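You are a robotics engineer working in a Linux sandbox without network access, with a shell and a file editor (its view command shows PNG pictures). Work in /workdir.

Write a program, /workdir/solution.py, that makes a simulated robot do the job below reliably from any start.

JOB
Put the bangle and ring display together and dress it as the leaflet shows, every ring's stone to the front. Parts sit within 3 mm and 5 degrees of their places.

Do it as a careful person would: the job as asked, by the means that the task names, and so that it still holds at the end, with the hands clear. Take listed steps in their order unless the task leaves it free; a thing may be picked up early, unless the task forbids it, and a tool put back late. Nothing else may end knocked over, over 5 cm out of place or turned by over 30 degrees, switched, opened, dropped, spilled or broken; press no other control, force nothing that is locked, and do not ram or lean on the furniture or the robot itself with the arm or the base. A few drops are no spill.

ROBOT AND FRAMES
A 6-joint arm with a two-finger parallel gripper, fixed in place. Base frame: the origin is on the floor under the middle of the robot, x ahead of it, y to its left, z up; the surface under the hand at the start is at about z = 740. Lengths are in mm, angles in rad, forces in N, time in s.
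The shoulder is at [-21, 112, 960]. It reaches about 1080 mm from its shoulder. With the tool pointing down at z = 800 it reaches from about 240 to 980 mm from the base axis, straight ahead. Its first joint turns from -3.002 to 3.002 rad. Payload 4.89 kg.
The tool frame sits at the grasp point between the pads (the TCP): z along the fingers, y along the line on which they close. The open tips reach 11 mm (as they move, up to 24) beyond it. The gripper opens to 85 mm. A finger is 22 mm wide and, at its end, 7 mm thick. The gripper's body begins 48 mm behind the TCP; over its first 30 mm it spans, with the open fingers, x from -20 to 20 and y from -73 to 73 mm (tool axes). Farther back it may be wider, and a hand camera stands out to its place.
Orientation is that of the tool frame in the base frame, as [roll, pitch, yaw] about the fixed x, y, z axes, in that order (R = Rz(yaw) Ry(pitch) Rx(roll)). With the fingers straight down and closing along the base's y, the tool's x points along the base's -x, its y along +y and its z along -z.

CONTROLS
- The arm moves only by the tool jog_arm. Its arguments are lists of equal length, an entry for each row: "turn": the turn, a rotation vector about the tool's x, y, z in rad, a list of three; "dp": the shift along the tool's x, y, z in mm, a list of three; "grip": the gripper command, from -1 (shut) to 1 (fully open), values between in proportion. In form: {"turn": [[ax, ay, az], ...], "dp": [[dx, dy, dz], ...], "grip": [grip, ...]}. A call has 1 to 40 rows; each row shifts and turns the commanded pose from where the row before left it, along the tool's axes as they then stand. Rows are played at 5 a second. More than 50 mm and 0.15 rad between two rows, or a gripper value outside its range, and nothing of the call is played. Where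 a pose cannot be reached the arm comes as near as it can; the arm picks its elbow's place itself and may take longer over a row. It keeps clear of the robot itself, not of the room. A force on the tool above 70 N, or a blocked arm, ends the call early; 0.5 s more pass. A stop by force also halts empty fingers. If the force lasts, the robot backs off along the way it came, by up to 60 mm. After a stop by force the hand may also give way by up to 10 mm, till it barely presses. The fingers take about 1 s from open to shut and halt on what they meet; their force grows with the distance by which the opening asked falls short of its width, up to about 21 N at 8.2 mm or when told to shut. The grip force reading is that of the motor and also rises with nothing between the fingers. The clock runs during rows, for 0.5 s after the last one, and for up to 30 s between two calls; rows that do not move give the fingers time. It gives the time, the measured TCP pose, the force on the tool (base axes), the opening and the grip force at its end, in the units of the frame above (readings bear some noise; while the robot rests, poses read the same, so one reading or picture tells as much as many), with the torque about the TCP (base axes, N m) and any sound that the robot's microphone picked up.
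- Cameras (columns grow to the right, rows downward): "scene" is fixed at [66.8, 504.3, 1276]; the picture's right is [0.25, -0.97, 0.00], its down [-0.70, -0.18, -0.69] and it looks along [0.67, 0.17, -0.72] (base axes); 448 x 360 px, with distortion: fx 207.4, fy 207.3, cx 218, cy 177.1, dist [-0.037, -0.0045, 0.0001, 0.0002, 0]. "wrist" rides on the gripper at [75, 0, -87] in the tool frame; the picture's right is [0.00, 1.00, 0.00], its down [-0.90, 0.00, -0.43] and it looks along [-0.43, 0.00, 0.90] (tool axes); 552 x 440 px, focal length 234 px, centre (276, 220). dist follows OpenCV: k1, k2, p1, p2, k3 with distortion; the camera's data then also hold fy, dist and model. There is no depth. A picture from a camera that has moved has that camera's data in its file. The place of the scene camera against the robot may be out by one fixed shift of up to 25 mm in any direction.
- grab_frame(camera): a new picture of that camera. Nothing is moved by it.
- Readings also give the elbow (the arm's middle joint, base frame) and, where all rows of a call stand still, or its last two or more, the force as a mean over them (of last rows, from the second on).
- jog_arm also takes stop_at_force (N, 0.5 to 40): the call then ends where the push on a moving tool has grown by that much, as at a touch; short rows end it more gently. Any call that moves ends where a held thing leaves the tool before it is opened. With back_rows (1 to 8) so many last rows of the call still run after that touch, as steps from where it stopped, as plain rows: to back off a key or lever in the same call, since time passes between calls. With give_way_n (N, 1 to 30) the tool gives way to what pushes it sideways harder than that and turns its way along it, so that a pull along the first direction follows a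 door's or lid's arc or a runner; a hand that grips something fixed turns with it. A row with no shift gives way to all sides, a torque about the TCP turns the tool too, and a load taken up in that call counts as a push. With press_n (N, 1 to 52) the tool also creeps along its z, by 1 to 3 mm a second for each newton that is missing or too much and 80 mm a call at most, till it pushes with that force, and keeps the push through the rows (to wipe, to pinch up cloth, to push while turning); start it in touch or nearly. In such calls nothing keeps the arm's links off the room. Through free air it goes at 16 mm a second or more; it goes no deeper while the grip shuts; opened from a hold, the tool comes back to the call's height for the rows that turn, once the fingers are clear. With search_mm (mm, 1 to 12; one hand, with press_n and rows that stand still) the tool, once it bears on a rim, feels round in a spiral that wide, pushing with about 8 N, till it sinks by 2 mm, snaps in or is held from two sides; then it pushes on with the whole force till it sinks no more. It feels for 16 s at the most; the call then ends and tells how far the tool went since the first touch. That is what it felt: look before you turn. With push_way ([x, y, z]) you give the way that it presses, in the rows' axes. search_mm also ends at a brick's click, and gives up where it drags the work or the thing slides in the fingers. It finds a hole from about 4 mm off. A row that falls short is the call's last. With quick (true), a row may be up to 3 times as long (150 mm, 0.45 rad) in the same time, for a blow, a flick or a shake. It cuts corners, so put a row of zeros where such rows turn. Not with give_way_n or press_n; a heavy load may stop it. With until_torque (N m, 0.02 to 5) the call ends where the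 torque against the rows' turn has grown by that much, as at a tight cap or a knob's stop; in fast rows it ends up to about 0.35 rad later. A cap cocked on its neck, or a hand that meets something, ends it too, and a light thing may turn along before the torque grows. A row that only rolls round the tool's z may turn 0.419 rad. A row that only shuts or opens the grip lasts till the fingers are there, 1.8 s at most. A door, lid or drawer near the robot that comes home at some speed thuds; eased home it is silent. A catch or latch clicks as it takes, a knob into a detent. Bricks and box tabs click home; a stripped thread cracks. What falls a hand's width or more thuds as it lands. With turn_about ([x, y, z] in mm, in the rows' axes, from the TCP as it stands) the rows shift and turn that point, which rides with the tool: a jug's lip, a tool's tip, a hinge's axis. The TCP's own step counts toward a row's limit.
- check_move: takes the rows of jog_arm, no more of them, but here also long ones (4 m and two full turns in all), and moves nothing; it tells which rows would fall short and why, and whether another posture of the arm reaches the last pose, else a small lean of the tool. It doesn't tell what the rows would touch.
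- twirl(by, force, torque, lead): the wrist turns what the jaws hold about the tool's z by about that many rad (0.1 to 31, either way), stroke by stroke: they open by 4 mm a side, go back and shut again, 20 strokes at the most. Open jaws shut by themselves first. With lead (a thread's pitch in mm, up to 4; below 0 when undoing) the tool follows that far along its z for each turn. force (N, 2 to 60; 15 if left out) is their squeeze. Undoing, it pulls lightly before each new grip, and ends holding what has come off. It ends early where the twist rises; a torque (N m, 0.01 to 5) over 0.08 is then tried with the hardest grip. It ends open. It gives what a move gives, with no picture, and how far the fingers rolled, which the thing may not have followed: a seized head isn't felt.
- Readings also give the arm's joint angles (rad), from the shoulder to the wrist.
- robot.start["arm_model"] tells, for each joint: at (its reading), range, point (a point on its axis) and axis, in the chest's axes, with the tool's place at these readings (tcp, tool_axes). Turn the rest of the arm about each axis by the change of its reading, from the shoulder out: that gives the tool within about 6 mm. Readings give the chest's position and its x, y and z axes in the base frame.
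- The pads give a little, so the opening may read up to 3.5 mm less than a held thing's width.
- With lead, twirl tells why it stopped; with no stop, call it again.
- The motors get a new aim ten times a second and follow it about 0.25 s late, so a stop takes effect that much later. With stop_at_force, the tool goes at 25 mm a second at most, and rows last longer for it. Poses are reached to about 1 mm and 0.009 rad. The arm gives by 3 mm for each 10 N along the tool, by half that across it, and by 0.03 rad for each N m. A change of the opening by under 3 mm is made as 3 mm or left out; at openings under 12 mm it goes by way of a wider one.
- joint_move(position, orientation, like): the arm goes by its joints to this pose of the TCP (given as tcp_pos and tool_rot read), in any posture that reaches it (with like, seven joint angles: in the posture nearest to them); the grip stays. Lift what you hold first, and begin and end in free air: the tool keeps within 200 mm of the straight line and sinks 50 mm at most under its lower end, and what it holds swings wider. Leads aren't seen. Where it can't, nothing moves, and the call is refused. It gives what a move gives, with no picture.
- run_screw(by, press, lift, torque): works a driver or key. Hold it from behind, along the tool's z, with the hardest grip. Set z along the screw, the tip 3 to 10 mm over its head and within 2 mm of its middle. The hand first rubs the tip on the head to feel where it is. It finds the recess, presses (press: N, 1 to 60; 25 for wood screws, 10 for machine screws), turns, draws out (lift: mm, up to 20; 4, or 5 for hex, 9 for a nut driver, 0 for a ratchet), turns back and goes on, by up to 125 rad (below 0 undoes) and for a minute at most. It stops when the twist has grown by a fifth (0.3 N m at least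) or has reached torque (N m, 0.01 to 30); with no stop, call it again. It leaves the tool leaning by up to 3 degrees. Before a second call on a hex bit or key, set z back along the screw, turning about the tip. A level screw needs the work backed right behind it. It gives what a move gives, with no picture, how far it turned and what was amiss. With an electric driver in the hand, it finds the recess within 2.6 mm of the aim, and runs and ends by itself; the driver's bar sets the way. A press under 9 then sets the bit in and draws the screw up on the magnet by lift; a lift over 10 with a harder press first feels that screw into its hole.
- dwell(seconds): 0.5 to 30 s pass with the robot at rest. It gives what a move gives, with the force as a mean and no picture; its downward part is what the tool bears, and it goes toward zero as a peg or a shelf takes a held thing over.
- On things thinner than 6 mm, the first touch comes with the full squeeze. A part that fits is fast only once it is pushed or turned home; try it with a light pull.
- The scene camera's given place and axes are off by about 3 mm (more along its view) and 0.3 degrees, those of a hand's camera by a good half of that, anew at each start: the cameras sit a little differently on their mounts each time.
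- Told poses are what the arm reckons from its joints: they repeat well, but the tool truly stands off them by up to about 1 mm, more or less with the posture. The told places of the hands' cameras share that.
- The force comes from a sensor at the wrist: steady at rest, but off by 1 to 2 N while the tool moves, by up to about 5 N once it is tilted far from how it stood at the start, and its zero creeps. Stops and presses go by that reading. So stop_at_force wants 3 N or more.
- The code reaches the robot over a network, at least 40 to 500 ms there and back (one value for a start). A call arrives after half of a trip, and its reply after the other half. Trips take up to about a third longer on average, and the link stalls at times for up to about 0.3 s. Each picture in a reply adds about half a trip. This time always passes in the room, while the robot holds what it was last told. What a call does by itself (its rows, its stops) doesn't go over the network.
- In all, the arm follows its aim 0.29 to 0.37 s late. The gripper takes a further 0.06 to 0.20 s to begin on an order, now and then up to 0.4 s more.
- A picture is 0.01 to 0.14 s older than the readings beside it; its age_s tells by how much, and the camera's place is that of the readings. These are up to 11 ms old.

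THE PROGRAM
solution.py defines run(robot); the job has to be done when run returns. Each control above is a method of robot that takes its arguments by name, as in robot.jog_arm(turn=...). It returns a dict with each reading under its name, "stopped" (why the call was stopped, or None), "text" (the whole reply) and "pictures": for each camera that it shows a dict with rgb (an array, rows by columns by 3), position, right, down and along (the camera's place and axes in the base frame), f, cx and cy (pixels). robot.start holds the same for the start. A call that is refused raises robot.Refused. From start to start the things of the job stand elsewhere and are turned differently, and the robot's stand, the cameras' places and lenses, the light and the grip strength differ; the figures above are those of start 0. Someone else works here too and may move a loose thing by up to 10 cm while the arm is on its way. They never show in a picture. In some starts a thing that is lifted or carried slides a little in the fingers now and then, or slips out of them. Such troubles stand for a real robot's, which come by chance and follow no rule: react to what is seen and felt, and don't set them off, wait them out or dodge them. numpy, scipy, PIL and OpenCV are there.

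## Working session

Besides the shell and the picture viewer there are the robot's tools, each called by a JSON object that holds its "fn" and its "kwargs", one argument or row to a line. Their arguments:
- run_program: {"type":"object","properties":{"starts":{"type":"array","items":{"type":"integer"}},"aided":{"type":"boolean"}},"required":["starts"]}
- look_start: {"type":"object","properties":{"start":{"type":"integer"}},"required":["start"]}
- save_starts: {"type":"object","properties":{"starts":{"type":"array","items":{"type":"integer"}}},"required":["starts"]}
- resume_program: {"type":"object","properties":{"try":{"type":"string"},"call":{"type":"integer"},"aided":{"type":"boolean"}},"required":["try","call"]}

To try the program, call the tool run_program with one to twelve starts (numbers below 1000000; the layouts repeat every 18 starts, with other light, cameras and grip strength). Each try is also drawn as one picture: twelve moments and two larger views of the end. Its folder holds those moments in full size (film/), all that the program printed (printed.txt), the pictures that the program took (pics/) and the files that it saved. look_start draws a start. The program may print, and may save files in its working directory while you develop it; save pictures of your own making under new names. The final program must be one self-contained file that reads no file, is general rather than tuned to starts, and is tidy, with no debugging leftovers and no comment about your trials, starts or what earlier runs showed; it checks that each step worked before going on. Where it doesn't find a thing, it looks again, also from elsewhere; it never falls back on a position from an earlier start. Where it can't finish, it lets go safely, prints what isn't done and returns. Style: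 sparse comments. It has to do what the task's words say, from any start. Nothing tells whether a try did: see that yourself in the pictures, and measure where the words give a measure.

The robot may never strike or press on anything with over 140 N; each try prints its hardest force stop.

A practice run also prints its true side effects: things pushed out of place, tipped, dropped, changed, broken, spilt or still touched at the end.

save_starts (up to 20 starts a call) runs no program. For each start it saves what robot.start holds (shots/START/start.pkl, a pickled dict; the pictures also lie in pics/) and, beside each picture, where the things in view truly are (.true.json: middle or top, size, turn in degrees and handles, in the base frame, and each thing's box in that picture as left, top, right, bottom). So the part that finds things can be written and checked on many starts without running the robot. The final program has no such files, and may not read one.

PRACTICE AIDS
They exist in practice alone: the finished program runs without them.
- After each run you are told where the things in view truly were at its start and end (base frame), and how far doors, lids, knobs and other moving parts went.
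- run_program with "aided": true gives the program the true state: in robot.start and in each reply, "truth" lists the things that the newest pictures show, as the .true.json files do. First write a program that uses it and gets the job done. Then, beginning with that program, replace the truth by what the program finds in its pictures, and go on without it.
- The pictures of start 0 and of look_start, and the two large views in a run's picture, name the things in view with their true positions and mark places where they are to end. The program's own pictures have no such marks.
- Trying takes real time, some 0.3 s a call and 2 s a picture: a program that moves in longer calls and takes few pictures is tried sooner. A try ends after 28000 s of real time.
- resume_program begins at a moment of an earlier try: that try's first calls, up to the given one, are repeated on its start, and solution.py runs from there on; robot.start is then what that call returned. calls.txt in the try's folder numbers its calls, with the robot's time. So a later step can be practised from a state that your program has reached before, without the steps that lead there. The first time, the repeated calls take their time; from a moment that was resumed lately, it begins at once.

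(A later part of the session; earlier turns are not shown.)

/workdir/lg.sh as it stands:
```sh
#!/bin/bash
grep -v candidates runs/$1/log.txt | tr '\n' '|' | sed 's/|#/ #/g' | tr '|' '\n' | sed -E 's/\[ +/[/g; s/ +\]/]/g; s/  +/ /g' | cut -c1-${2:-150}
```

```bash
cd /workdir && cat src/h_hands.py
```

```text
# ---------------------------------------------------------------- handling

# How freely a part that slides may turn between the pads, about the tool's axes.
IN_HAND = {'post': (0, 4, 0), 'bar': (0, 4, 0), 'cone': (0.3, 5, 0.3), 'ring': (0.5, 3, 10)}


class NoPlan(Trouble):
    """No grasp serves both ends of a move."""


class Hands(Eyes):
    """Picks things up and sets them down, looking before and after."""

    def settle(self, T, force=14):
        """A short straight move that ends if it meets anything."""
        stopped = self.arm.line(T, step=5, rest=2, stop_at_force=force)
        if stopped:
            raise Trouble(f'the hand was stopped: {stopped}')

    def fits(self, T):
        """Whether the hand has room at the tool pose T."""
        things, table = self.room.gap(T, self.arm.width, self.room.solids())
        return things > -2 and table > -1

    def holding(self):
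        return self.held is not None and abs(self.arm.width - self.grasp.span) < 5

    def feel_hold(self, view, fresh=False):
        """Checks that the part is still held, and how; after a fresh grip small corrections count as well."""
        part, arm = self.held, self.arm
        if not self.holding():
            raise Trouble(f'the {part} is not in the fingers')
        now, pads = arm.T @ self.hold, arm.T @ shift(z=tip(self.grasp.span) - 8)
        others = self.room.solids()
        expected = support(part.shape, now, [view], others)[1]

        def fit(guess, ways):
            T = self.rate(part, guess, [view], np.array(ways), pads)[1]
            share, count = support(part.shape, T, [view], others)
            sunk = distance(others, apply(T, part.skin)).min() < -3
            return (not sunk) * share * count / max(count, expected, 12), T

        # One view tells depth badly, so a part counts as slid or tilted only if it then fits clearly better.
        across = np.cross(Y, unit((apply(self.hold, part.skin.mean(0)) - arm.mount[:3, 3]) * (1, 0, 1)))
        steady = [(0, 0.6, 0, 0, 0, 0), (*across, 0, 0, 0)]
        if part.kind == 'ring':
            steady.append((0, 0, 0, *10 * self.hold[:3, 2]))
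        fits = [fit(now, steady)]
        if part.kind == 'bangle':
            fits += [fit(pose(pads[:3, :3] @ across * step) @ now, steady) for step in (-6, 6)]
        else:
            free = np.diag((3, 0.6, 3, *IN_HAND[part.kind]))
            fits.append(fit(now, free))
            if max(share for share, _ in fits) < 0.6:
                slides = [pads @ shift(x, 0, z) @ spin(Y, turn) @ inv(pads) @ now
                          for x, z, turn in itertools.product(range(-15, 16, 5), range(-25, 21, 5), range(-24, 25, 12))]
                slides.sort(key=lambda T: -support(part.shape, T, [view], others, 2.5)[0])
                fits.append(max((fit(T, free) for T in slides[:4]), key=lambda found: found[0]))
        best = int(np.argmax([max(fits[0][0], 0.45)] + [share - cost for (share, _), cost in zip(fits[1:], (0.2, 0.25))]))
        share, T = fits[best]
        log(' hold', part, 'w', arm.width, best, np.round([f[0] for f in fits], 2), (inv(pads) @ T @ inv(now) @ pads)[:3, 3], np.degrees(rotvec(inv(pads) @ T @ inv(now) @ pads)))
        if share > 0.45:
            slid = best or apart(now, T) > 2.5 or np.degrees(np.linalg.norm(rotvec(inv(now) @ T))) > 7
            self.hold = inv(arm.T) @ blend(now, T, 1.0 if slid else 0.5 * fresh)

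    def approach(self, part, grasp):
        """Brings the open hand before the part, looking twice; tells whether the part lies as planned."""
        arm, planned = self.arm, part.T
        if grasp.opening < arm.width - 2:
            arm.jaws(grasp.opening)
        self.go(planned @ grasp.at @ shift(z=-60))
        if grasp.opening >= arm.width - 2:
            arm.jaws(grasp.opening)
        for back in (60, 30):
            if back == 30:
                self.settle(part.T @ grasp.at @ shift(z=-back))
            seen = self.sight(part, [self.look()], plays=PLAY_FROM_ABOVE)
            if not (seen and near(part, planned, 5)):
                arm.line(planned @ grasp.at @ shift(z=-60))
                if not seen:
                    self.lose(part, planned)
                    raise Trouble(f'the {part} is not where it was')
                return False
        return True

    def pick(self, part, planning):
        """Takes hold of the part as planning() proposes, and returns the goal that goes with that grasp."""
        arm = self.arm
        for _ in range(4):
            plan = planning()
            if plan is None:
                raise NoPlan(f'no grasp suits the {part}')
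            _, grasp, part.T, goal = plan
            log('pick', part, round(plan[0], 1), 'tilt', round(angle((part.T @ grasp.at)[:3, 2], -Z)), round(angle((goal @ grasp.at)[:3, 2], -Z)))
            if self.approach(part, grasp):
                break
        else:
            raise Trouble(f'the {part} does not stay where it is seen')
        T = part.T @ grasp.at
        self.settle(T @ shift(z=-30))
        if arm.line(T, stop_at_force=10) and apart(arm.T, T) > 2.5:
            arm.line(T @ shift(z=-60))
            self.lose(part, part.T)
            raise Trouble(f'the hand met something on its way to the {part}')
        log('  at', (inv(T) @ arm.T)[:3, 3], arm.force)
        arm.jaws(0)
        if arm.width > grasp.span + 1:
            arm.jaws(0)
        log('  shut', arm.width, arm.reply.get('grip_force'), arm.force)
        # The pads centre the part between them and square it to their faces.
        off = inv(arm.T) @ T
        self.hold = shift(off[0, 3], 0, off[2, 3]) @ spin(Y, np.degrees(rotvec(off)[1])) @ inv(grasp.shut)
        self.held, self.grasp = part, grasp
        self.lose(part, part.T)
        if not self.holding():
            raise Trouble(f'the fingers missed the {part}')
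        return goal

    def lift(self, height=25.0):
        self.settle(shift(z=height) @ self.arm.aim, 30)
        self.feel_hold(self.look(), fresh=True)

    def release(self, mounted):
        """Lets go, draws the hand back as far as there is room, and checks that the part has stayed behind."""
        part, arm = self.held, self.arm
        things = self.room.solids()
        part.T, part.mounted, self.held = arm.T @ self.hold, mounted, None
        # Flat faces can cling to the pads, so these parts get all the opening there is room for.
        wide = range(85, int(self.grasp.opening), -5) if part.kind in ('post', 'bar') else ()
        arm.jaws(next((w for w in wide if min(self.room.gap(arm.aim, w, things)) > 2), self.grasp.opening))
        least = min(self.room.gap(arm.aim, arm.width, things)[0], 2) - 3
        steps = [arm.aim @ shift(z=-back) for back in (0, 2, 6, 12, 20, 30, 42, 54, 60, 60)]
        arm.follow(list(itertools.takewhile(lambda T: self.room.gap(T, arm.width, things)[0] > least, steps)))
        if apart(part.T, arm.T @ self.hold) > 25:
            view, opening = self.look(), arm.width
            along, behind = (self.rate(part, T, [view], (3, 3, 3, 3, 3, 3))[0] for T in (arm.T @ self.hold, part.T))
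            log(' released', round(along, 2), round(behind, 2))
            if along > max(behind + 0.1, 0.45):
                arm.jaws(0)
                if abs(arm.width - self.grasp.span) < 5:
                    self.held = part
                    self.lose(part, part.T)
                    raise Trouble(f'the {part} came away with the hand')
                arm.jaws(opening)

    def free_spots(self, part, fallen=False):
        """Resting poses on bare table within the kit's ground, handiest first."""
        rest, yaws = resting(part.kind, part.variant, fallen)
        things, base = self.room.solids((part,)), self.arm.links.base
        now = self.arm.T[:3, 3] if part.T is None else part.T[:3, 3]
        spots = []
        for x, y in self.chart.xy[::6, ::6].reshape(-1, 2):
            for yaw in range(0, max(yaws, 1), 45):
                T = flat(x, y, yaw) @ rest
                P = apply(T, part.skin[::7])
                if sample(self.bare, self.chart.cells(P)).min() > 25 and self.room.on_ground(P):
                    room, reach = distance(things, P).min(), np.linalg.norm((T[:3, 3] - base)[:2])
                    if room > 22:
                        spots.append((abs(reach - 620) + 0.4 * np.linalg.norm(T[:3, 3] - now) - 5 * room, T))
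        return [T for _, T in sorted(spots, key=lambda spot: spot[0])]

    def set_down(self, goal):
        part, arm = self.held, self.arm
        self.feel_hold(self.look(shift(z=30) @ goal @ inv(self.hold)))
        T = goal @ inv(self.hold)
        if not self.fits(T):
            raise Trouble(f'the {part} has slid in the fingers')
        arm.line(shift(z=6) @ T, step=5, stop_at_force=8)
        arm.line(shift(z=-3) @ T, step=3, stop_at_force=4)
        self.release(False)
        part.T = pose((part.T - goal)[:3, 3] * (1, 1, 0)) @ goal

    def put_aside(self):
        """Sets the held part down as it should lie if the hold allows, or else lets go of it just above the table."""
        part, grasp = self.held, self.grasp.like(inv(self.hold))
        spots, rest = self.free_spots(part)[:48], resting(part.kind, part.variant)[0]
        slants = [pose(R=(spin(Z, yaw) @ DOWN @ spin(Y, tilt) @ self.hold)[:3, :3])
                  for yaw in range(0, 360, 45) for tilt in (0, 25, -25)]
        anyhow = [inv(rest) @ shift(z=-apply(R, part.skin)[:, 2].min()) @ R for R in slants]
        for turns, drop, i in itertools.product((lookalikes(part.kind), anyhow), (0, 6, 15, 30), range(0, len(spots), 6)):
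            poses = [shift(z=drop) @ T @ S for T in spots[i:i + 6] for S in turns]
            found = self.planner.stance(part, grasp, poses, [30 * Z])
            if found is not None:
                self.set_down(found[1])
                if drop or turns is anyhow:
                    self.lose(part, part.T)
                return
        raise Trouble(f'there is no place to put the {part} down')

    def relocate(self, part, spots):
        there = self.pick(part, lambda: self.planner.transfer(part, 'move', spots, [30 * Z], []))
        self.lift()
        self.set_down(there)

    def drag(self, part):
        """With shut fingers on its top, draws a part that no grasp suits towards open ground, or a ring on its edge over."""
        arm, things, points = self.arm, self.room.solids((part,)), apply(part.T, part.skin)
        rises, top = np.arange(15, 130, 15.0), points[points[:, 2] > points[:, 2].max() - 1.5]

        def headroom(point):
            return (distance(things, point + rises[:, None] * Z, 120) - 0.8 * rises).min()

        def worth(way):
            if on_edge(part):
                return 2 * abs(way @ part.T[:3, 2])
            outward = np.linalg.norm(point + way - apply(self.board.T, 15 * Y)) * (point[2] > TABLE + BOARD_TOP + 5)
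            bare = min(sample(self.bare, self.chart.cells(points + way)).min(), 15)
            return 0.3 * headroom(point + way) + 0.6 * outward + bare + min(np.linalg.norm(way), 40) / 10

        point = max(top, key=headroom) if part.kind == 'bangle' else top.mean(0)
        stroke = self.planner.best_stroke(part, point, worth)
        if stroke:
            above, start, end = stroke
            arm.jaws(0)
            self.go(above)
            self.settle(shift(z=6) @ start)
            arm.line(shift(z=-5) @ start, step=1.5, stop_at_force=4)
            arm.line(shift(z=-1.2) @ arm.aim)
            arm.line(pose((end - start)[:3, 3]) @ arm.aim, step=5, stop_at_force=15)
            arm.line(shift(z=7) @ arm.aim)

    def right(self, part):
        """Lays a ring flat, or sets a cone or the bar down upright or on an edge from which it tips the right way."""
        if part.kind == 'ring':
            return self.drag(part)
        spots = self.free_spots(part)[:24]
        if part.kind == 'bar':
            roll = 90 * round(angle(part.T[:3, 2], Z) / 90)
            upright, lying = [], [T @ spin(X, way * roll) for T in spots for way in (1, -1)]
            tipped = [T @ shift(z=6.7) @ spin(X, way * (roll - 65)) for T in spots for way in (1, -1)]
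        else:
            upright, lying = spots[:8], self.free_spots(part, True)[:40]
            edge = shift(CONE_RADIUS) @ spin(Y, 22) @ shift(-CONE_RADIUS)
            tipped = [T @ spin(Z, yaw) @ edge for T in spots[:3] for yaw in range(0, 360, 45)]
        handier = (T for T in lying if self.planner.transfer(part, 'move', tipped, [30 * Z], [], T))
        for goals in (upright, tipped, itertools.islice(handier, 8)):
            with suppress(NoPlan):
                return self.relocate(part, list(goals))
        self.drag(part)

    def take(self, part, use, goal, way, base):
        """Picks the part up for a goal on the board, by way of a handier place if need be; returns the goal."""
        def planning(start=None):
            return self.planner.transfer(part, use, [self.board.T @ goal], [self.board.T[:3, :3] @ way], base, start)

        def merit(start=None):
            plan = planning(start)
            return -60.0 if plan is None else plan[0]

        direct = merit()
        if direct < (0 if part.mounted else 14):
            rated = ((merit(T), T) for T in self.free_spots(part)[:80])
            better = list(itertools.islice((spot for spot in rated if spot[0] > direct + 6), 24))
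            top = max((gain for gain, _ in better), default=0)
            log(' take', part, round(direct, 1), len(better), round(top, 1))
            with suppress(NoPlan):
                self.relocate(part, [T for gain, T in better if gain > top - 2.5][:12])
        return inv(self.board.T) @ self.pick(part, planning)

    def aim_at(self, goal, needed):
        """Looks at the held part and the stand; returns the tool pose for the goal, or None if the stand has moved."""
        view = self.look()
        self.feel_hold(view)
        seen = self.align(view, (self.board.T @ goal)[:3, 3], self.stand(), needed)
        if seen is None:
            return None
        # One view is about as exact as the model, so the two are averaged unless they clearly differ.
        known, shown = self.board.T @ goal, seen @ goal
        trust = 0.5 + 0.4 * ramp(np.linalg.norm((shown - known)[:2, 3]), 1.5, 3.5)
        if self.held.kind != 'bangle':
            self.track(seen, 0.7 * trust)
        return blend(known, shown, trust) @ inv(self.hold)

    def carry(self, goal, way):
        """Brings the held part to a shift of way from its goal on the board; returns the goal's tool pose."""
        needed = 0.4 if self.held.kind in ('bangle', 'post') else 0.55
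        for _ in range(5):
            planned = self.board.T @ goal @ inv(self.hold)
            if not self.fits(planned):
                raise Trouble(f'the {self.held} cannot be fitted as it is held')
            self.go(pose(self.board.T[:3, :3] @ way) @ planned)
            T = self.aim_at(goal, needed)
            if T is None:
                self.measure_stand()
                needed = max(needed - 0.3, 0)
            elif apart(T, planned) < 6 and self.fits(T):
                return T
        raise Trouble(f'the {self.held} cannot be lined up')

    def plug(self, T, lead, force, search):
        """Lowers the held part onto its tenon or pin, lead deep, to the tool pose T; tells whether it went home."""
        arm = self.arm

        def push(force):
            arm.line(shift(z=-force / 3 - 3) @ T, step=3, stop_at_force=force)
            log('  push', force, (arm.T - T)[:3, 3], arm.force)
            return (arm.T - T)[2, 3]

        self.settle(shift(z=lead + 5) @ T)
        if push(6) > lead / 2 and self.holding():
            arm.follow([arm.aim] * 2, press_n=12, search_mm=search, push_way=(arm.aim[:3, :3].T @ -Z).tolist())
            log('  search', arm.reply['stopped'], (arm.T - T)[:3, 3], arm.force)
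        T = pose((arm.T - T)[:3, 3] * (1, 1, 0)) @ T
        seated = self.holding() and (arm.T - T)[2, 3] < lead - 4 and push(force) < 3
        arm.line(arm.T)
        return seated

    def free_hand(self):
        """After a mishap: draws the hand clear, and puts down what it still holds."""
        part, arm = self.held, self.arm
        if part is None:
            return
        arm.jaws(0)
        if not self.holding():
            self.release(False)
            self.lose(part, part.T)
            return
        x, y, z = (inv(self.board.T @ home(self.bar)) @ arm.T @ self.hold)[:3, 3]
        if part.kind == 'bangle' and abs(x) < BAR_HALF + 12 and np.hypot(y, z) < 16:
            if abs(x) < BAR_HALF - 8:
                return self.release(True)
            self.settle(pose(self.board.T[:3, 0] * np.sign(x) * 30) @ arm.aim)
        else:
            load = apply(arm.T @ self.hold, part.skin)
            height = next((h for h in range(0, 70, 10) if distance(self.room.solids(), load + h * Z).min() > 9), 30)
            self.settle(shift(z=height) @ arm.aim, 30)
        self.feel_hold(self.look())
        self.put_aside()
```

```bash
cd /workdir && cat src/i_job.py src/j_run.py
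```

```text
# ---------------------------------------------------------------- the job

HOOK = BAR_HALF - 18
LIFTED = BANGLE_BORE - BAR_RADIUS - 1.5

# The measured miss, in mm and degrees, up to which a part is left as it is.
GOOD = {'post': (3, 3.5), 'bar': (3, 3.5), 'cone': (3, 4), 'bangle': (1.4, 3), 'ring': (2.2, 3.5)}


def along_bar(x):
    """The shift that takes a hanging bangle from x to just off the nearer end of the bar."""
    return np.array([np.sign(x) * (BAR_HALF + 22) - x, 0, LIFTED])


class Job(Hands):
    def fit_plugged(self, part):
        lead, force = (PIN_HEIGHT, 15) if part.kind == 'cone' else (TENON, 25)
        way = (lead + 12) * Z
        goal = self.take(part, 'fit', home(part), way, [self.post if part is self.bar else self.board])
        self.lift()
        for search in (4, 7):
            T = self.carry(goal, way)
            if self.plug(T, lead, force, search):
                self.release(True)
                part.T = self.board.T @ goal
                return
            self.lift(T[2, 3] + way[2] - self.arm.T[2, 3])
        raise Trouble(f'the {part} does not go in')

    def hookable(self, part, x):
        """Whether a bangle fresh from the table can be hung on the bar at x."""
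        poses = [self.board.T @ on_bar(x) @ S for S in symmetries('bangle')]
        ways = [self.board.T[:3, :3] @ along_bar(x)]
        return any(self.planner.stance(part, grasp, poses, ways) for grasp in grasps('bangle', part.variant, 'hang'))

    def hang(self, goal, T):
        """Slides the held bangle along the bar to the tool pose T, and lets it down."""
        part, arm = self.held, self.arm
        self.settle(shift(z=LIFTED) @ T, 6)
        self.settle(shift(z=6) @ T)
        arm.line(shift(z=-1) @ T, step=1.5, stop_at_force=3)
        log('  hung', bool(arm.reply['stopped']), (arm.T - T)[:3, 3], arm.force)
        if not self.holding():
            raise Trouble(f'the {part} is not in the fingers')
        self.release(True)
        part.T = self.board.T @ goal

    def hook(self, part):
        """Hangs a bangle from the table on its own end of the bar, or on the other if that is out of reach."""
        end = np.sign(home(part)[0, 3]) * HOOK
        end = end if self.hookable(part, end) else -end
        goal = self.take(part, 'hang', on_bar(end), along_bar(end), [])
        self.lift()
        self.hang(goal, self.carry(goal, along_bar(end)))

    def slide(self, part):
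        """Takes a hanging bangle from above and shifts it by as much as it was seen to be off."""
        seen, place, axis = part.T, self.board.T @ home(part), self.board.T[:3, 0]
        goal = self.pick(part, lambda: self.planner.slide(part, place, LIFTED))
        taken = self.arm.T @ self.hold
        bias = (taken - seen)[:3, 3] @ axis
        T = pose(axis * (bias if abs(bias) < 8 else 0)) @ goal @ inv(self.hold)
        self.lift(LIFTED)
        self.hang(inv(self.board.T) @ goal, T)

    def change_ends(self, part):
        axes, now = self.board.T[:3, :3], inv(self.board.T) @ part.T
        off, way = along_bar(now[0, 3]), along_bar(home(part)[0, 3])
        goal = inv(self.board.T) @ self.pick(part, lambda: self.planner.transfer(
            part, 'fit', [self.board.T @ home(part)], [axes @ way], [], off=axes @ off))
        self.lift(LIFTED)
        self.settle(pose(axes[:, 0] * off[0]) @ self.arm.aim, 6)
        self.hang(goal, self.carry(goal, way))

    def fit_bangle(self, part):
        if not part.mounted:
            self.hook(part)
        elif (inv(self.board.T) @ part.T)[0, 3] * home(part)[0, 3] > 0:
            self.slide(part)
        else:
            self.change_ends(part)

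    def fit_ring(self, part):
        arm, cone = self.arm, self.cones[part.pin]
        lead = BOARD_TOP + CONE_HEIGHTS[cone.variant] + RING_HEIGHT / 2 - home(part)[2, 3]
        way, clear = (lead + 8) * Z, 55 if part.mounted else 25
        goal = self.take(part, 'fit', home(part), way, [cone])
        self.lift(clear)
        T = self.carry(goal, way)
        self.settle(shift(z=lead + 5) @ T)
        arm.line(shift(z=-6) @ T, step=3, stop_at_force=6)
        log('  seated', arm.reply['stopped'], (arm.T - T)[:3, 3], arm.force)
        if (arm.T - T)[2, 3] > 8 or not self.holding():
            raise Trouble(f'the {part} does not go down on its cone')
        # A light press wedges the ring level, so that its stone does not tip it.
        arm.line(shift(z=-2.4) @ arm.aim)
        self.release(True)

    def miss(self, part, views, needed):
        """How far from its place the views show a part, in mm and degrees; None if they do not show it."""
        aligned, bearers = [], [self.bar] if part.kind == 'bangle' else self.stand(part)
        for view, seen in [(view, self.align(view, part.T[:3, 3], bearers, needed)) for view in views]:
            if seen is not None:
                aligned.append(copy.copy(view))
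                aligned[-1].camera = self.board.T @ inv(seen) @ view.camera
        if not aligned or not self.sight(part, aligned):
            return None
        seen, place = part.T, most_like(part.T, self.board.T @ home(part), part.kind)
        off = (seen - place)[:3, 3]
        if len(aligned) == 1 and part.kind != 'bangle':
            # One view tells depth badly.
            ray = unit((seen - aligned[0].camera)[:3, 3])
            off = off - 0.7 * (off @ ray) * ray
        round_part = part.kind in ('bangle', 'cone')
        turn = angle(seen[:3, 2], place[:3, 2]) if round_part else np.degrees(np.linalg.norm(rotvec(inv(place) @ seen)))
        log(' MISS', part, (inv(self.board.T) @ seen - home(part))[:3, 3], round(np.linalg.norm(off), 1), round(turn, 1))
        return np.array([np.linalg.norm(off), turn])

    def facing(self, part, unlike):
        """A close picture of a part on the stand, taken from the front where the arm can."""
        points, square = apply(part.T, part.skin), heading(self.board.T[:3, 1])
        span = 135 + 0.5 * np.linalg.norm(np.ptp(points, axis=0))
        tilts = (10, 0, 25, -10, 40) if part.kind == 'bangle' else (-20, -30, 55, -10, 45, 0, 10)
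        for yaws in ([square + 180 + d for d in (0, 15, -15, 30, -30)], range(0, 360, 20)):
            views = self.views_of(points, span, 1, (part,), unlike, yaws=yaws, tilts=tilts)
            if views:
                return views
        return []

    def inspect(self, part, lenience):
        """Tells whether a part that sits on the stand is in its place; a near miss gets a second look."""
        limit = lenience * np.array(GOOD[part.kind])
        for doubt in (False, True):
            if doubt:
                self.measure_stand(part)
            views = []
            for _ in range(2):
                views += self.facing(part, views)
                miss = self.miss(part, views, 0.25 if doubt else 0.45)
                if miss is not None and not 1 < max(miss / limit) < 3:
                    break
            if miss is not None:
                place = most_like(part.T, self.board.T @ home(part), part.kind)
                good = bool(np.all(miss <= limit))
                if good and part.kind != 'bangle':
                    part.T = place
                elif part.kind == 'ring' and miss[0] < 4:
                    part.T = pose(place[:3, 3], part.T[:3, :3])
                return good
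        self.lose(part, part.T)
        raise Trouble(f'the {part} is not seen on the stand')

    def see_to(self, part, lenience=1.0):
        """Fits a part and checks it, as often as it takes within reason; tells whether it was in place already."""
        fit = {'bangle': self.fit_bangle, 'ring': self.fit_ring}.get(part.kind, self.fit_plugged)
        fits = searches = stuck = 0
        for attempt in range(20):
            try:
                self.free_hand()
                if part.T is None and searches:
                    self.recount()
                if part.T is None:
                    known = [p for p in self.kit if p.T is not None]
                    self.find(part)
                    self.find_missing(known)
                if part is self.bar and attempt and not part.mounted:
                    self.find_mortise()
                if part.mounted and self.inspect(part, max(lenience, min(0.7 + 0.15 * fits, 1.4))):
                    return fits == 0
                if upset(part) or stuck > 1:
                    stuck = 1
                    (self.right if upset(part) else self.drag)(part)
                    self.lose(part, part.T)
                else:
                    fit(part)
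                    fits, stuck = fits + 1, 0
            except (Trouble, self.robot.Refused) as why:
                print(f'{part}: {why}')
                log('TROUBLE', part, why)
                searches += isinstance(why, NotFound)
                if searches > 2:
                    break
                if isinstance(why, NoPlan) and not part.mounted:
                    stuck += 1
                    if stuck == 1:
                        self.lose(part, part.T)
        raise Trouble(f'the {part} could not be put in its place')

    def steps(self):
        """The parts in the leaflet's order."""
        yield self.post
        yield self.bar
        for step in BANGLE_STEPS:
            # A bangle that has to be hooked on at the other end goes first, while that end is free.
            yield from sorted((self.bangles[c] for c in step),
                              key=lambda part: self.hookable(part, np.sign(home(part)[0, 3]) * HOOK))
        yield from self.cones
        yield from self.rings.values()

    @contextmanager
    def foreseeing(self, part):
        """Has the model show the stand as it will be when this part's turn comes."""
        earlier = {p: p.T for p in self.kit[:self.kit.index(part)]}
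        for p in earlier:
            p.T = self.board.T @ home(p)
        yield
        for p, T in earlier.items():
            p.T = T

    def handy(self, part, T, merit):
        poses = [T @ S for S in symmetries(part.kind)]
        return any(self.planner.stance(part, grasp, poses, [25 * Z], best=merit - grasp.merit)
                   for grasp in grasps(part.kind, part.variant, 'fit'))

    def gather(self, part):
        """Moves a part to a handier place if the stand is going to be in the way of taking it."""
        with self.foreseeing(part):
            if part.T is None or self.handy(part, part.T, -2):
                return
        spots = self.free_spots(part)[:150]
        with self.foreseeing(part):
            spots = list(itertools.islice((T for T in spots if self.handy(part, T, 8)), 12))
        self.relocate(part, spots)

    def build(self):
        self.survey()
        for part in (*self.cones, *self.rings.values()):
            try:
                self.free_hand()
                self.gather(part)
            except (Trouble, self.robot.Refused) as why:
                print(f'{part}: {why}')
        for part in self.steps():
            self.see_to(part)
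            self.done.append(part)
        # The bangles and rings can only be in place if what bears them is, too.
        for _ in range(3):
            if all([self.see_to(part, 1.4) for part in (*self.bangles.values(), *self.rings.values())]):
                break
        self.rise()

    def give_up(self):
        """Lets go of what the hand holds, low over whatever is beneath if it cannot be put down, and draws clear."""
        with suppress(Trouble, self.robot.Refused):
            self.free_hand()
        with suppress(Trouble, self.robot.Refused):
            if self.held is not None:
                self.arm.line(shift(z=TABLE - self.arm.T[2, 3]) @ self.arm.aim, step=5, stop_at_force=4)
                self.release(False)
            self.rise()
        print('Not done:', ', '.join(str(part) for part in self.kit if part not in self.done))


def run(robot):
    job = Job(robot)
    try:
        job.build()
        print('The display is built and dressed.')
    except (Trouble, robot.Refused) as why:
        print(f'Stopping: {why}.')
        job.give_up()
```

```bash
cd /workdir && ./lg.sh 032_start14 170 | sed -n 282,1200p | grep -v -E "^ sight|^ hold|^ HELD" | cut -c1-170 | sed -n 150,330p
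```

```text
 TRUE medium cone [-2.07 1.67 0.] -97.7 0
pick short cone 23.3 tilt 28 28 #838
 at [-0.39 -0.47 0.06] [-1.3 0.7 1.4]
 shut 30.1 41.9 [-1.5 0.5 1.2] #845
 SOUND None]
elbow: [82.0, 27.0, 1383.9]
joints allow a turn about the tool's z of: [0.524, -5.411]
chest position: [-0.0, -0.1, 960.0]
chest axes: [[1.0, 0.0, 0.0], [0.0, 1.0, 0.0], [0.0, 0.0, 1.0]]
heard: thud
DROP short cone 16 32 [439. 523. 1010.] call 848
TROUBLE short cone the arm was stopped: the held thing left the tool #852
 released 0.0 0.11
FIND short cone [387.97 479.43 971.36] #854 #856 #858
 examine short cone 0.8 0.47 [439.62 508.67 788.97] [0.76 -0.22 -0.61] ['board']
FOUND short cone dt 46 true ([432.0, 491.0, 781.0], 109) est (([429., 490., 781.]), 109, False) call 868
 shove short cone 55.726865925996485 [406.88 285.74 -33.82 -2.8] [54.68 58.39 0.]
FIND short cone [404.4 493.76 789.98] #877 #879 #881
 examine short cone 0.8 0.3 [440.27 510.82 791.32] [0.87 -0.19 -0.46] []
FOUND short cone dt 43 true ([432.0, 491.0, 781.0], 109) est (([429., 491., 779.]), 117, False) call 891
 shove short cone 77.15227155422834 [72.61 317.85 -28.95 -20.58] [23.91 76.34 0.]
FIND short cone [440.27 510.82 791.32] #900 #902 #904
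 examine short cone 0.77 0.29 [438.42 509.2 793.22] [0.66 -0.58 -0.48] []
FOUND short cone dt 43 true ([431.0, 489.0, 781.0], 109) est (([428., 489., 781.]), 119, False) call 914
 shove short cone 78.9240244159509 [73.15 155.01 -3.72 -25.26] [23.19 76.57 0.]
FIND short cone [438.42 509.2 793.22] #923 #925 #927
 examine short cone 0.73 0.27 [437.22 507.75 795.75] [0.83 -0.21 -0.52] []
FOUND short cone dt 47 true ([430.0, 489.0, 781.0], 109) est (([427., 488., 782.]), 122, False) call 937
 shove short cone 77.69302612053228 [73.51 193.77 8.37 -32.07] [22.7 76.71 0.]
FIND short cone [437.22 507.75 795.75] #946 #948 #950
 examine short cone 0.75 0.29 [436.37 507.19 797.77] [0.53 -0.64 -0.55] []
FOUND short cone dt 47 true ([430.0, 489.0, 781.0], 109) est (([427., 488., 783.]), 124, False) call 960
 shove short cone 75.75298589173833 [71.33 81.29 -24.8 -25.06] [25.61 75.79 0.]
FIND short cone [436.37 507.19 797.77] #969 #971 #973
 patches [(0.12, ([191., 390., 740.])), (0.1, ([356., 252., 740.])), (0.23, ([429., 491., 770.])), (0.12, ([419., 544., 770.]))] #977 #979 #981
 examine short cone 0.78 0.42 [440.49 514.61 791.37] [0.88 -0.25 -0.41] []
FOUND short cone dt 42 true ([431.0, 493.0, 781.0], 109) est (([429., 494., 781.]), 114, False) call 981
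 shove short cone 80.00405843518986 [69.71 317.69 -20.22 -24.6] [27.74 75.04 0.]
FIND short cone [440.49 514.61 791.37] #990 #992 #994
 patches [(0.15, ([313., 270., 740.])), (0.09, ([343., 495., 740.])), (0.23, ([426., 491., 770.])), (0.11, ([371., 496., 770.]))] #998 #1000 #1002
 examine short cone 0.74 0.42 [439.99 513.39 790.94] [0.91 -0.05 -0.41] []
FOUND short cone dt 40 true ([430.0, 492.0, 781.0], 109) est (([428., 493., 780.]), 114, False) call 1002
 shove short cone 79.37003099541647 [71.47 128.03 -9.81 -19.54] [25.43 75.85 0.]
FIND short cone [439.99 513.39 790.94] #1012 #1014 #1016
 patches [(0.15, ([315., 268., 740.])), (0.11, ([195., 386., 740.])), (0.22, ([429., 489., 770.])), (0.12, ([421., 544., 770.]))] #1020 #1022 #1024
 examine short cone 0.71 0.42 [439.61 512.91 791.3] [0.79 -0.45 -0.42] []
FOUND short cone dt 45 true ([430.0, 491.0, 781.0], 109) est (([428., 492., 780.]), 115, False) call 1024
 shove short cone 77.96606257970693 [71.42 305.06 -21.68 -16.91] [25.49 75.83 0.]
FIND short cone [439.61 512.91 791.3] #1033 #1035 #1037
 patches [(0.16, ([315., 268., 740.])), (0.1, ([345., 493., 740.])), (0.23, ([429., 489., 770.])), (0.13, ([421., 544., 770.]))] #1041 #1043 #1045
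 examine short cone 0.71 0.42 [439.31 512.08 790.7] [0.9 -0.08 -0.43] []
FOUND short cone dt 39 true ([430.0, 491.0, 781.0], 109) est (([428., 492., 780.]), 115, False) call 1045
 shove short cone 77.17591239584598 [71.63 348.14 -10.83 -27.03] [25.21 75.92 0.]
FIND short cone [439.31 512.08 790.7] #1054 #1056 #1058
 patches [(0.18, ([314., 267., 740.])), (0.11, ([194., 387., 740.])), (0.22, ([426., 489., 770.])), (0.12, ([419., 544., 770.]))] #1062 #1064 #1066
 examine short cone 0.67 0.42 [438.64 512.28 793.08] [0.89 -0.13 -0.44] []
FOUND short cone dt 39 true ([430.0, 491.0, 781.0], 109) est (([427., 492., 782.]), 116, False) call 1066
 shove short cone 80.34578609718801 [71.71 339.07 -13.76 -24.49] [25.1 75.96 0.]
FIND short cone [438.64 512.28 793.08] #1075 #1077 #1079
 patches [(0.14, ([316., 267., 740.])), (0.12, ([194., 387., 740.])), (0.23, ([429., 489., 770.])), (0.12, ([419., 544., 770.]))] #1083 #1085 #1087
 examine short cone 0.72 0.42 [439.13 511.68 790.62] [0.81 -0.41 -0.42] []
FOUND short cone dt 39 true ([430.0, 490.0, 781.0], 109) est (([428., 491., 780.]), 115, False) call 1087
 shove short cone 78.61362029578605 [71.06 122.15 -20.23 -20.55] [25.97 75.67 0.]
FIND short cone [439.13 511.68 790.62] #1097 #1099 #1101
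 patches [(0.14, ([314., 269., 740.])), (0.12, ([344., 497., 740.])), (0.22, ([426., 491., 770.])), (0.15, ([416., 546., 770.]))] #1105 #1107 #1109
 examine short cone 0.7 0.42 [439.06 512.62 790.51] [0.91 -0.1 -0.41] []
FOUND short cone dt 44 true ([430.0, 491.0, 781.0], 109) est (([428., 492., 780.]), 114, False) call 1109
 shove short cone 78.57766630943169 [68.93 161.27 -4.1 -26.99] [28.77 74.65 0.]
FIND short cone [439.06 512.62 790.51] #1118 #1120 #1122
 patches [(0.16, ([314., 268., 740.])), (0.13, ([344., 495., 740.])), (0.22, ([426., 489., 770.])), (0.15, ([416., 546., 770.]))] #1126 #1128 #1130
 examine short cone 0.68 0.42 [438.67 512.39 790.98] [0.81 -0.39 -0.43] []
FOUND short cone dt 43 true ([430.0, 491.0, 781.0], 109) est (([427., 492., 780.]), 115, False) call 1130
 shove short cone 77.37059099044336 [69.95 182.21 11.58 -29.47] [27.42 75.15 0.]
FIND short cone [438.67 512.39 790.98] #1139 #1141 #1143
FOUND short cone dt 18 true ([437.0, 480.0, 781.0], 109) est (([438., 480., 781.]), 109, False) call 1143
 shove short cone 69.44144095057253 [85.39 169.61 -28.68 -34.91] [6.43 79.74 0.]
FIND short cone [458.12 493.65 789.98] #1152 #1155 #1157
FOUND short cone dt 30 true ([437.0, 479.0, 781.0], 109) est (([437., 480., 781.]), 109, False) call 1157
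 shove short cone 70.12301831470371 [84.93 176.62 -10.81 -35.34] [7.07 79.69 0.]
FIND short cone [457.63 493.62 789.98] #1166 #1169 #1171
FOUND short cone dt 31 true ([436.0, 479.0, 781.0], 109) est (([437., 479., 781.]), 109, False) call 1171
 shove short cone 69.16775142455563 [84.94 167.89 -18.32 -40.08] [7.05 79.69 0.]
FIND short cone [457.07 492.59 789.98] #1180 #1183 #1185
FOUND short cone dt 31 true ([436.0, 479.0, 781.0], 109) est (([436., 479., 781.]), 109, False) call 1185
 shove short cone 69.44852617848933 [444.69 176.98 -18.03 -32.15] [7.4 79.66 0.]
FIND short cone [456.83 492.58 789.98] #1194 #1197 #1199
FOUND short cone dt 31 true ([435.0, 478.0, 781.0], 109) est (([436., 478., 781.]), 109, False) call 1199
 shove short cone 68.71194384720397 [84.35 172.77 -16.78 -37.79] [7.88 79.61 0.]
FIND short cone [456.3 491.83 789.98] #1208 #1211 #1213
FOUND short cone dt 31 true ([435.0, 478.0, 781.0], 109) est (([435., 478., 781.]), 109, False) call 1213
 shove short cone 67.83837521049121 [83.42 335.37 -26.28 -29.] [9.16 79.47 0.]
FAILED the short cone could not be put in its place call 1220
pick orange ring 21.4 tilt 10 10 #1223
 at [-0.48 -0.34 0.61] [0.8 1.8 0.2]
 shut 23.2 41.9 [0.7 1.6 0.3] #1230
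 SOUND None : [193.1, 84.0, 1355.0]
joints allow a turn about the tool's z of: [2.967, -3.142]
chest position: [0.1, -0.1, 960.0]
chest axes: [[1.0, 0.0001, 0.0], [-0.0001, 1.0, 0.0], [0.0, 0.0, 1.0]]
heard: thud
DROP orange ring 16 35 [578. 388. 1029.] call 1232
TROUBLE orange ring the arm was stopped: the held thing left the tool #1236
 released 0.0 0.02
FIND orange ring [554.43 432.09 1006.55] #1238 #1240 #1242
FOUND orange ring dt 15 true ([610.0, 409.0, 744.0], 0) est (([607., 410., 744.]), 0, False) call 1242
pick orange ring 21.2 tilt 10 10 #1245
 at [-0.23 -0.27 0.56] [0.4 1.6 -0.2]
 shut 23.2 41.8 [0.5 1.6 -0.2] #1252
 align 0.94 [5.88 5.46 -1.1] [-1.37] #1257 #1259
 stand [0.64 0.64 0.02 0.54 0.54 0.06] [1.13 7.27] [-0.64] #1261 #1263
 stand [0.6 0.54] [-0.88 -0.6] [0.16] #1265
 align 0.93 [4.74 -1.44 -1.33] [-0.88] #1268 #1270
 stand [0.65 0.65 0.1 0.55 0.55 0.09] [1.04 0.53] [-0.35] #1272
 align 0.94 [4.28 -1.61 -1.33] [-0.8]
 seated stopped in row 13: the force on the tool changed by as much as was asked; the commanded pose now lies on the row's line, as far along as the tool got [0.35 0.48 -
 released 0.14 0.79 #1280
 align 0.95 [1.09 0.22 -1.2] [-0.16]
 MISS orange ring [-0.61 0.3 -2.39] 1.3 2.8
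 TRUE orange ring [-0.23 0.04 0.] 0.5 2
pick blue ring 17.7 tilt 10 10 #1283
 at [-0.17 -0.1 0.55] [0.1 1.1 -0.3]
 shut 23.2 42.3 [0.2 0.8 -0.9] #1290
 SOUND None 1]
elbow: [72.0, 10.0, 1385.1]
joints allow a turn about the tool's z of: [2.793, -3.142]
chest position: [0.1, -0.1, 960.0]
chest axes: [[1.0, 0.0, 0.0], [0.0, 1.0, 0.0], [0.0, 0.0, 1.0]]
heard: thud
DROP blue ring 10 30 [566. 229. 1015.] call 1292
TROUBLE blue ring the arm was stopped: the held thing left the tool #1296
 released 0.01 0.01
FIND blue ring [566.77 245.91 1008.81] #1298 #1300 #1302
FOUND blue ring dt 13 true ([543.0, 211.0, 744.0], 180) est (([541., 212., 744.]), 0, False) call 1302
pick blue ring 17.1 tilt 10 10 #1305
 at [0.2 -0.19 -0.12] [0.3 0.6 -0.4]
 shut 24.5 41.9 [0.3 0.4 0.] #1313
 align 0.85 [0.29 -0.57 -1.15] [-0.15]
 seated stopped in row 15: the force on the tool changed by as much as was asked; the commanded pose now lies on the row's line, as far along as the tool got [0.73 0.03 0
 released 0.1 0.73 #1324
 align 0.91 [0.99 0.52 -0.93] [-0.16]
 MISS blue ring [-0.38 0.32 -1.04] 0.5 0.9
 TRUE blue ring [-1.33 0.29 -0.4] -179.4 180
pick purple ring 23.8 tilt 0 0 #1327
 at [0.54 0.2 0.27] [-0.3 0.9 -0.8]
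 shut 23.2 41.5 [-0.3 1.1 -0.2] #1334
 SOUND None : [198.9, 115.1, 1345.1]
joints allow a turn about the tool's z of: [1.92, -4.014]
chest position: [0.1, -0.1, 960.0]
chest axes: [[1.0, 0.0001, 0.0], [-0.0001, 1.0, 0.0], [0.0, 0.0, 1.0]]
heard: thud
DROP purple ring 11 25 [580. 512. 1043.] call 1336
TROUBLE purple ring the arm was stopped: the held thing left the tool #1340
 released 0.07 0.07
FIND purple ring [510.13 512.02 1022.2] #1342 #1345 #1347
FOUND purple ring dt 23 true ([688.0, 443.0, 744.0], 180) est (([408., 544., 816.]), 3, True) call 1347 #1349
 align 0.91 [0.79 1.2 -1.05] [-0.17]
 TRUE purple ring [-96.56 293.46 -72.8] -9.4 180 #1351
 align 0.91 [0.79 1.2 -1.05] [-0.17]
 align 0.85 [0.13 -0.37 -1.01] [-0.12]
 TRUE purple ring [-96.56 293.46 -72.8] -9.4 180 #1354 #1356
 stand [0.62 0.62 0.03 0.56 0.56 0.02] [-1.09 1.77] [0.4] #1358
 align 0.92 [1.44 0.46 -1.11] [-0.33]
 MISS purple ring [-55.87 -1.47 -5.02] 52.9 160.1
 TRUE purple ring [-95.59 294.32 -72.8] -9.6 180
 take purple ring -60.0 24 23.8
TROUBLE purple ring no grasp suits the purple ring #1360
 align 0.86 [0.63 -1. -0.78] [-0.24]
 TRUE purple ring [-95.59 294.32 -72.8] -9.6 180 #1362
 align 0.86 [0.63 -1. -0.78] [-0.24]
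 align 0.94 [1.42 0.38 -0.93] [-0.32]
 MISS purple ring [-56.05 -1.69 -6.68] 56.5 159.6
 TRUE purple ring [-95.59 294.32 -72.8] -9.6 180
 take purple ring -60.0 24 23.8
TROUBLE purple ring no grasp suits the purple ring #1364
 align 0.87 [0.87 -0.83 -0.99] [-0.27]
 MISS purple ring [-56.03 -1.67 -6.6] 55.3 147.0
 TRUE purple ring [-95.59 294.32 -72.8] -9.6 180
 take purple ring -60.0 24 23.7
TROUBLE purple ring no grasp suits the purple ring #1366
 align 0.94 [1.3 -0.3 -0.95] [-0.26]
 TRUE purple ring [-95.59 294.32 -72.8] -9.6 180 #1368
```

```bash
cd /workdir && cat src/f_plan.py
```

```text
# ---------------------------------------------------------------- grasps and plans

DOWN = spin(X, 180)


class Grasp:
    """A hold on a part; a positive tilt leans the hand back so that its camera is uppermost."""

    def __init__(self, contact, tilt, span, depth, side=0.0, merit=0.0, slack=12.0):
        self.at = contact @ DOWN @ spin(Y, tilt) @ shift(side, 0, depth - tip(span))
        self.span, self.opening, self.merit = span, min(span + slack, 85.0), merit
        self.shut = self.at

    def like(self, at):
        grasp = copy.copy(self)
        grasp.at = at
        return grasp


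def low(height, tilt):
    """Depth and side offset that bring the pads' lowest corner this far below the contact."""
    s, c = abs(np.sin(np.radians(tilt))), np.cos(np.radians(tilt))
    edge = 11.0 if abs(tilt) < 12 else min(11.0, height / (s + c) * (1.4 if abs(tilt) < 30 else 1.0))
    return (height - edge * s) / c, np.sign(tilt) * (11 - edge)


@lru_cache(None)
def grasps(kind, variant, use):
    """The holds for fitting a part, or for merely moving it."""
    here = np.eye(4)
    if kind == 'post':
        found = [Grasp(shift(z=z), t - 90, 28, *low(12, t), -((t - 45) / 8) ** 2 - abs(z) / 30)
                 for t in (45, 36, 52, 25) for z in (0, 20, -20)]
        if use == 'move':
            found += [Grasp(spin(Y, 90), t, 28, *low(12, t), 1) for t in (0, 20)]
            # Rolled for more reach; the post turns square to the pads as they shut.
            for roll in (9, -9, 16, -16, 23, -23):
                grasp = Grasp(spin(Y, 90), 0, 28, 11 - abs(roll) / 3, 0, -abs(roll) / 4, 13)
                found.append(grasp.like(spin(Z, roll) @ grasp.at))
        return found
    if kind == 'bar':
        found = [Grasp(here, t, BLOCK, *low(16, t), -abs(t) / 10) for t in (0, 15, -15, 28)]
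        if use == 'move':
            found += [Grasp(shift(x) @ spin(X, face + roll), t, 2 * BAR_RADIUS, depth, 0, -1 - abs(roll) / 20 - t / 20, 9)
                      for x in (-42, 42) for t in (0, 15, 28) for face in range(0, 360, 90)
                      for roll, depth in ((18, 7 - t / 8), (-18, 7 - t / 8), (28, 4 - t / 8), (-28, 4 - t / 8))]
        return found
    if kind == 'bangle':
        if use == 'fit':
            return [Grasp(here, 90 + t, 2 * BANGLE_RADIUS, 12, 0, -abs(t) / 8) for t in (0, 15, -15)]
        tilts = (45, 50, 40) if use == 'hang' else (0, 20, 45)
        return [Grasp(here, t, 2 * BANGLE_RADIUS, *low(6, t), -abs(t - tilts[0]) / 10) for t in tilts]
    if kind == 'cone':
        tilts = (28, 36, 44, 51, 58, -45) + ((20,) if variant != 'tall' else ())
        found = [Grasp(shift(z=9), t, 2 * CONE_RADIUS, *low(7.2, t), -abs(t - 28) / 10) for t in tilts]
        if use == 'move':
            found += [Grasp(shift(z=9), t, 2 * CONE_RADIUS, 8, 0, -4)
                      for t in (75, 90, 105, 120, 135, 150, -60, -75, -90, -105, -120, -135)]
        return found
    if kind == 'ring':
        holds = list(itertools.product((-90, 90), (0, 10, -10, 22, -22), (0, 18, -18)))
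        if use == 'move':
            # With the hand leaning away from the stone, the pads clear it however they are skewed.
            holds += [(yaw, t, skew) for yaw, side in ((-90, 1), (90, -1)) for t in (35 * side, 48 * side)
                      for skew in (0, 20, -20, 40, -40)]
            holds += [(yaw, t, 0) for yaw, side in ((-90, -1), (90, 1)) for t in (35 * side, 48 * side)]
        found = [Grasp(spin(Z, yaw + skew), t, 2 * RING_RADIUS, *low(3.3, t), -abs(t) / 6 - abs(skew) / 6 - (yaw > 0), 9)
                 for yaw, t, skew in holds]
        # In a tight spot any hold will do, even one across the stone.
        for yaw, t in itertools.product(range(0, 360, 15), (0, 8, 16, 26, 38, 50, -10, -22, -38)) if use == 'move' else ():
            stone = max(0, 19 * abs(np.cos(np.radians(yaw))) + 3 - RING_RADIUS - 3 * abs(np.cos(np.radians(yaw))))
            contact = spin(Z, yaw) @ shift(0, -np.sign(np.cos(np.radians(yaw))) * stone / 2)
            found.append(Grasp(contact, t, 2 * RING_RADIUS + stone / 2, *low(3.3, t), -20, 8 + stone / 2))
        return found
    return []


class Planner:
    """Chooses holds and postures that keep clear of everything."""

    def __init__(self, arm, room):
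        self.arm, self.room, self.links = arm, room, arm.links

    def comfort(self, *poses):
        """Merit of poses taken in one go: within easy reach, over known ground and near the present posture."""
        postures = [self.links.inverse(T) for T in poses]
        if not all(self.room.allows(q, 0.02) and q[2] > 0.12 for q in postures) or np.ptp(np.array(postures)[:, 5]) > 1.5:
            return None
        strays = [self.room.stray(np.array([T[:3, 3] - 240 * T[:3, 2], apply(T, (80, 0, -97))])) for T in poses]
        return -max(10 * max(0.6 - q[2], 0) + 8 * max(abs(q[5]) - 2.7, 0) + 8 * max(abs(np.cos(q[4])) - 0.75, 0)
                    + 20 * max(0.2 - self.links.mast_room(q), 0) + stray / 12 + 0.25 * abs(q[5] - self.arm.q[5])
                    for q, stray in zip(postures, strays))

    def stance(self, part, grasp, poses, ways=(), base=(), best=-30.0):
        """The best of these part poses for the hand to hold it in, as (merit, pose), or None.

        The hand must be free to leave backwards, and to come by each of the shifts in ways.
        """
        things = self.room.solids((part, *base))
        under = [s for p in base for s in p.solids()]
        rated = []
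        for P in poses:
            T = P @ grasp.at
            if T[2, 2] < -0.25:
                ease = self.comfort(T, T @ shift(z=-60), *(pose(w) @ T for w in ways))
                if ease is not None:
                    rated.append((ease, P, T))
        found = None
        for ease, P, T in sorted(rated, key=lambda r: -r[0]):
            if ease + 12 <= best:
                break
            gap = 12.0
            for W, width in ((T, grasp.opening), (T, grasp.span), (T @ shift(z=-30), grasp.opening),
                             (T @ shift(z=-60), grasp.opening), *((pose(w) @ T, grasp.span) for w in ways)):
                clear, table = self.room.gap(W, width, things)
                if table < 0.6 or under and self.room.gap(W, width, under)[0] < 0.6:
                    clear = -99.0
                gap = min(gap, clear)
                if gap < 0.5 or ease + self.worth(gap) <= best:
                    break
            else:
                best = ease + self.worth(gap)
                found = best, P
        return found

    @staticmethod
    def worth(gap):
        return 12 - (12 - gap) ** 2 / 12

    def transfer(self, part, use, goals, ways, base, start=None, off=25 * Z):
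        """The best grasp to take a part off and to one of the goals, as (merit, grasp, pose now, pose then)."""
        turns = symmetries(part.kind)
        now = [(part.T if start is None else start) @ S for S in turns]
        rests_on = [p for p in self.room.parts if p is not part and p.T is not None and p.kind in ('board', 'bar', 'cone')
                    and (p.mounted or p.kind == 'board') and distance(p.solids(), apply(now[0], part.skin)).min() < 4]
        best = None
        for grasp in sorted(grasps(part.kind, part.variant, use), key=lambda g: -g.merit):
            floor = -30.0 if best is None else best[0] - grasp.merit - 12
            pick = self.stance(part, grasp, now, [off], rests_on, floor)
            if pick is None:
                continue
            floor = -30.0 if best is None else best[0] - grasp.merit - pick[0]
            place = self.stance(part, grasp.like(grasp.shut), [G @ S for G in goals for S in turns], ways, base, floor)
            if place is not None:
                best = pick[0] + place[0] + grasp.merit, grasp, pick[1], place[1]
        return best

    def slide(self, part, goal, rise):
        """Like transfer, for a bangle that is lifted by rise and shifted along the bar without being turned."""
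        way, turns = (goal - part.T)[:3, 3], symmetries(part.kind)
        ways = [rise * Z, way / 2 + rise * Z, way + rise * Z, way]
        plans = [(found[0] + grasp.merit, grasp, found[1]) for grasp in grasps(part.kind, part.variant, 'fit')
                 for found in [self.stance(part, grasp, [part.T @ S for S in turns], ways)] if found]
        if not plans:
            return None
        merit, grasp, now = max(plans, key=lambda plan: plan[0])
        return merit, grasp, now, most_like(now, goal, part.kind)

    def stroke(self, part, point, yaw, roll, lean):
        """A drag towards yaw by shut fingers set on a point of the part: the room for it, and its three tool poses."""
        things, points = self.room.solids((part,)), apply(part.T, part.skin) + 4 * Z
        way, T = apply(spin(Z, yaw), X), nudge(np.array([0, 0, 0, *lean, 0])) @ spin(Z, roll) @ DOWN
        tips = apply(T, SHUT_TIPS)
        T = pose(point - (*tips[tips[:, 2] < tips[:, 2].min() + 2].mean(0)[:2], tips[:, 2].min())) @ T
        above = shift(z=6) @ T @ shift(z=-30)
        if T[2, 2] > -0.4 or self.comfort(above, T) is None:
            return -99.0, None
        gap, poses = self.room.gap(T, 0, things)[0] + 3, None
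        if gap > -3:
            gap = min(gap, *(self.room.gap(S, 0, things)[0] + 3 for S in (above, shift(z=6) @ T)), self.room.gap(T, 0, [])[1])
        for length in range(10, 21 if on_edge(part) else 81, 10) if gap > 0 else ():
            end, jam = pose(way * length) @ T, 9 if on_edge(part) else distance(things, points + way * length).min()
            ahead = min(self.room.gap(end, 0, things)[0], jam) + 3
            if ahead < 0 or self.comfort(end) is None:
                return (gap, poses) if poses else (min(ahead, 0), None)
            poses = above, T, end
        return gap, poses

    def best_stroke(self, part, point, worth):
        """Searches at random, and then round the best finds, for a drag; worth(shift) rates where it takes the part."""
        random, rated = np.random.default_rng(), []
        trials = random.uniform((0, 0, -60, -60), (360, 360, 60, 60), (600, 4))
        for spread in (20, 14, 10, 6, 4, 0):
            for trial in trials:
                gap, poses = self.stroke(part, point, *trial[:2], trial[2:])
                merit = gap - 500 if poses is None else min(gap, 8) + self.comfort(poses[1]) + worth((poses[2] - poses[1])[:3, 3])
                rated.append((merit - np.linalg.norm(trial[2:]) / 20, trial, poses))
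            rated.sort(key=lambda found: -found[0])
            trials = [trial + random.normal(0, spread, 4) * (4, 1, 0.6, 0.6) for _, trial, _ in rated[:16] for _ in range(7)]
        log(' shove', part, rated[0][0], rated[0][1], rated[0][2] and (rated[0][2][2] - rated[0][2][1])[:3, 3])
        return rated[0][2]

    def viewpoint(self, points, span, load, ignore, shunned, yaws=range(0, 360, 20), tilts=(25, 10, 40, 52)):
        """A tool pose whose camera has the points in plain view from span away, unlike the shunned poses."""
        target = (points.min(0) + points.max(0)) / 2
        sight = apply(self.arm.mount, (0, -0.15 * span, span))
        solids, screens = self.room.solids(), self.room.solids(ignore)
        rated = []
        for yaw, (rank, tilt) in itertools.product(yaws, enumerate(tilts)):
            T = pose(target) @ spin(Z, yaw) @ DOWN @ spin(Y, tilt) @ pose(-sight)
            ease = self.comfort(T)
            if ease is not None:
                like = sum(np.exp(-(np.linalg.norm(rotvec(inv(S) @ T)) / 1.2) ** 2) for S in shunned)
                rated.append((ease - 0.9 * rank - 12 * like, T))
        best, found = -60.0, None
        points = points[::max(len(points) // 16, 1)]
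        for ease, T in sorted(rated, key=lambda r: -r[0]):
            if ease <= best:
                break
            gap = min(self.room.gap(T, self.arm.width, solids, load))
            if gap > 10 and (load is None or apply(T, load)[:, 2].min() > TABLE + 40):
                eye = apply(T, self.arm.mount[:3, 3])
                rays = points[:, None] + (eye - points)[:, None] * np.linspace(0.04, 0.9, 40)[:, None]
                hidden = (distance(screens, rays.reshape(-1, 3), 1.0).reshape(len(points), -1).min(1) < 0).mean()
                merit = ease - 15 * hidden - max(25 - gap, 0) / 4
                if merit > best:
                    best, found = merit, T
        return found
```

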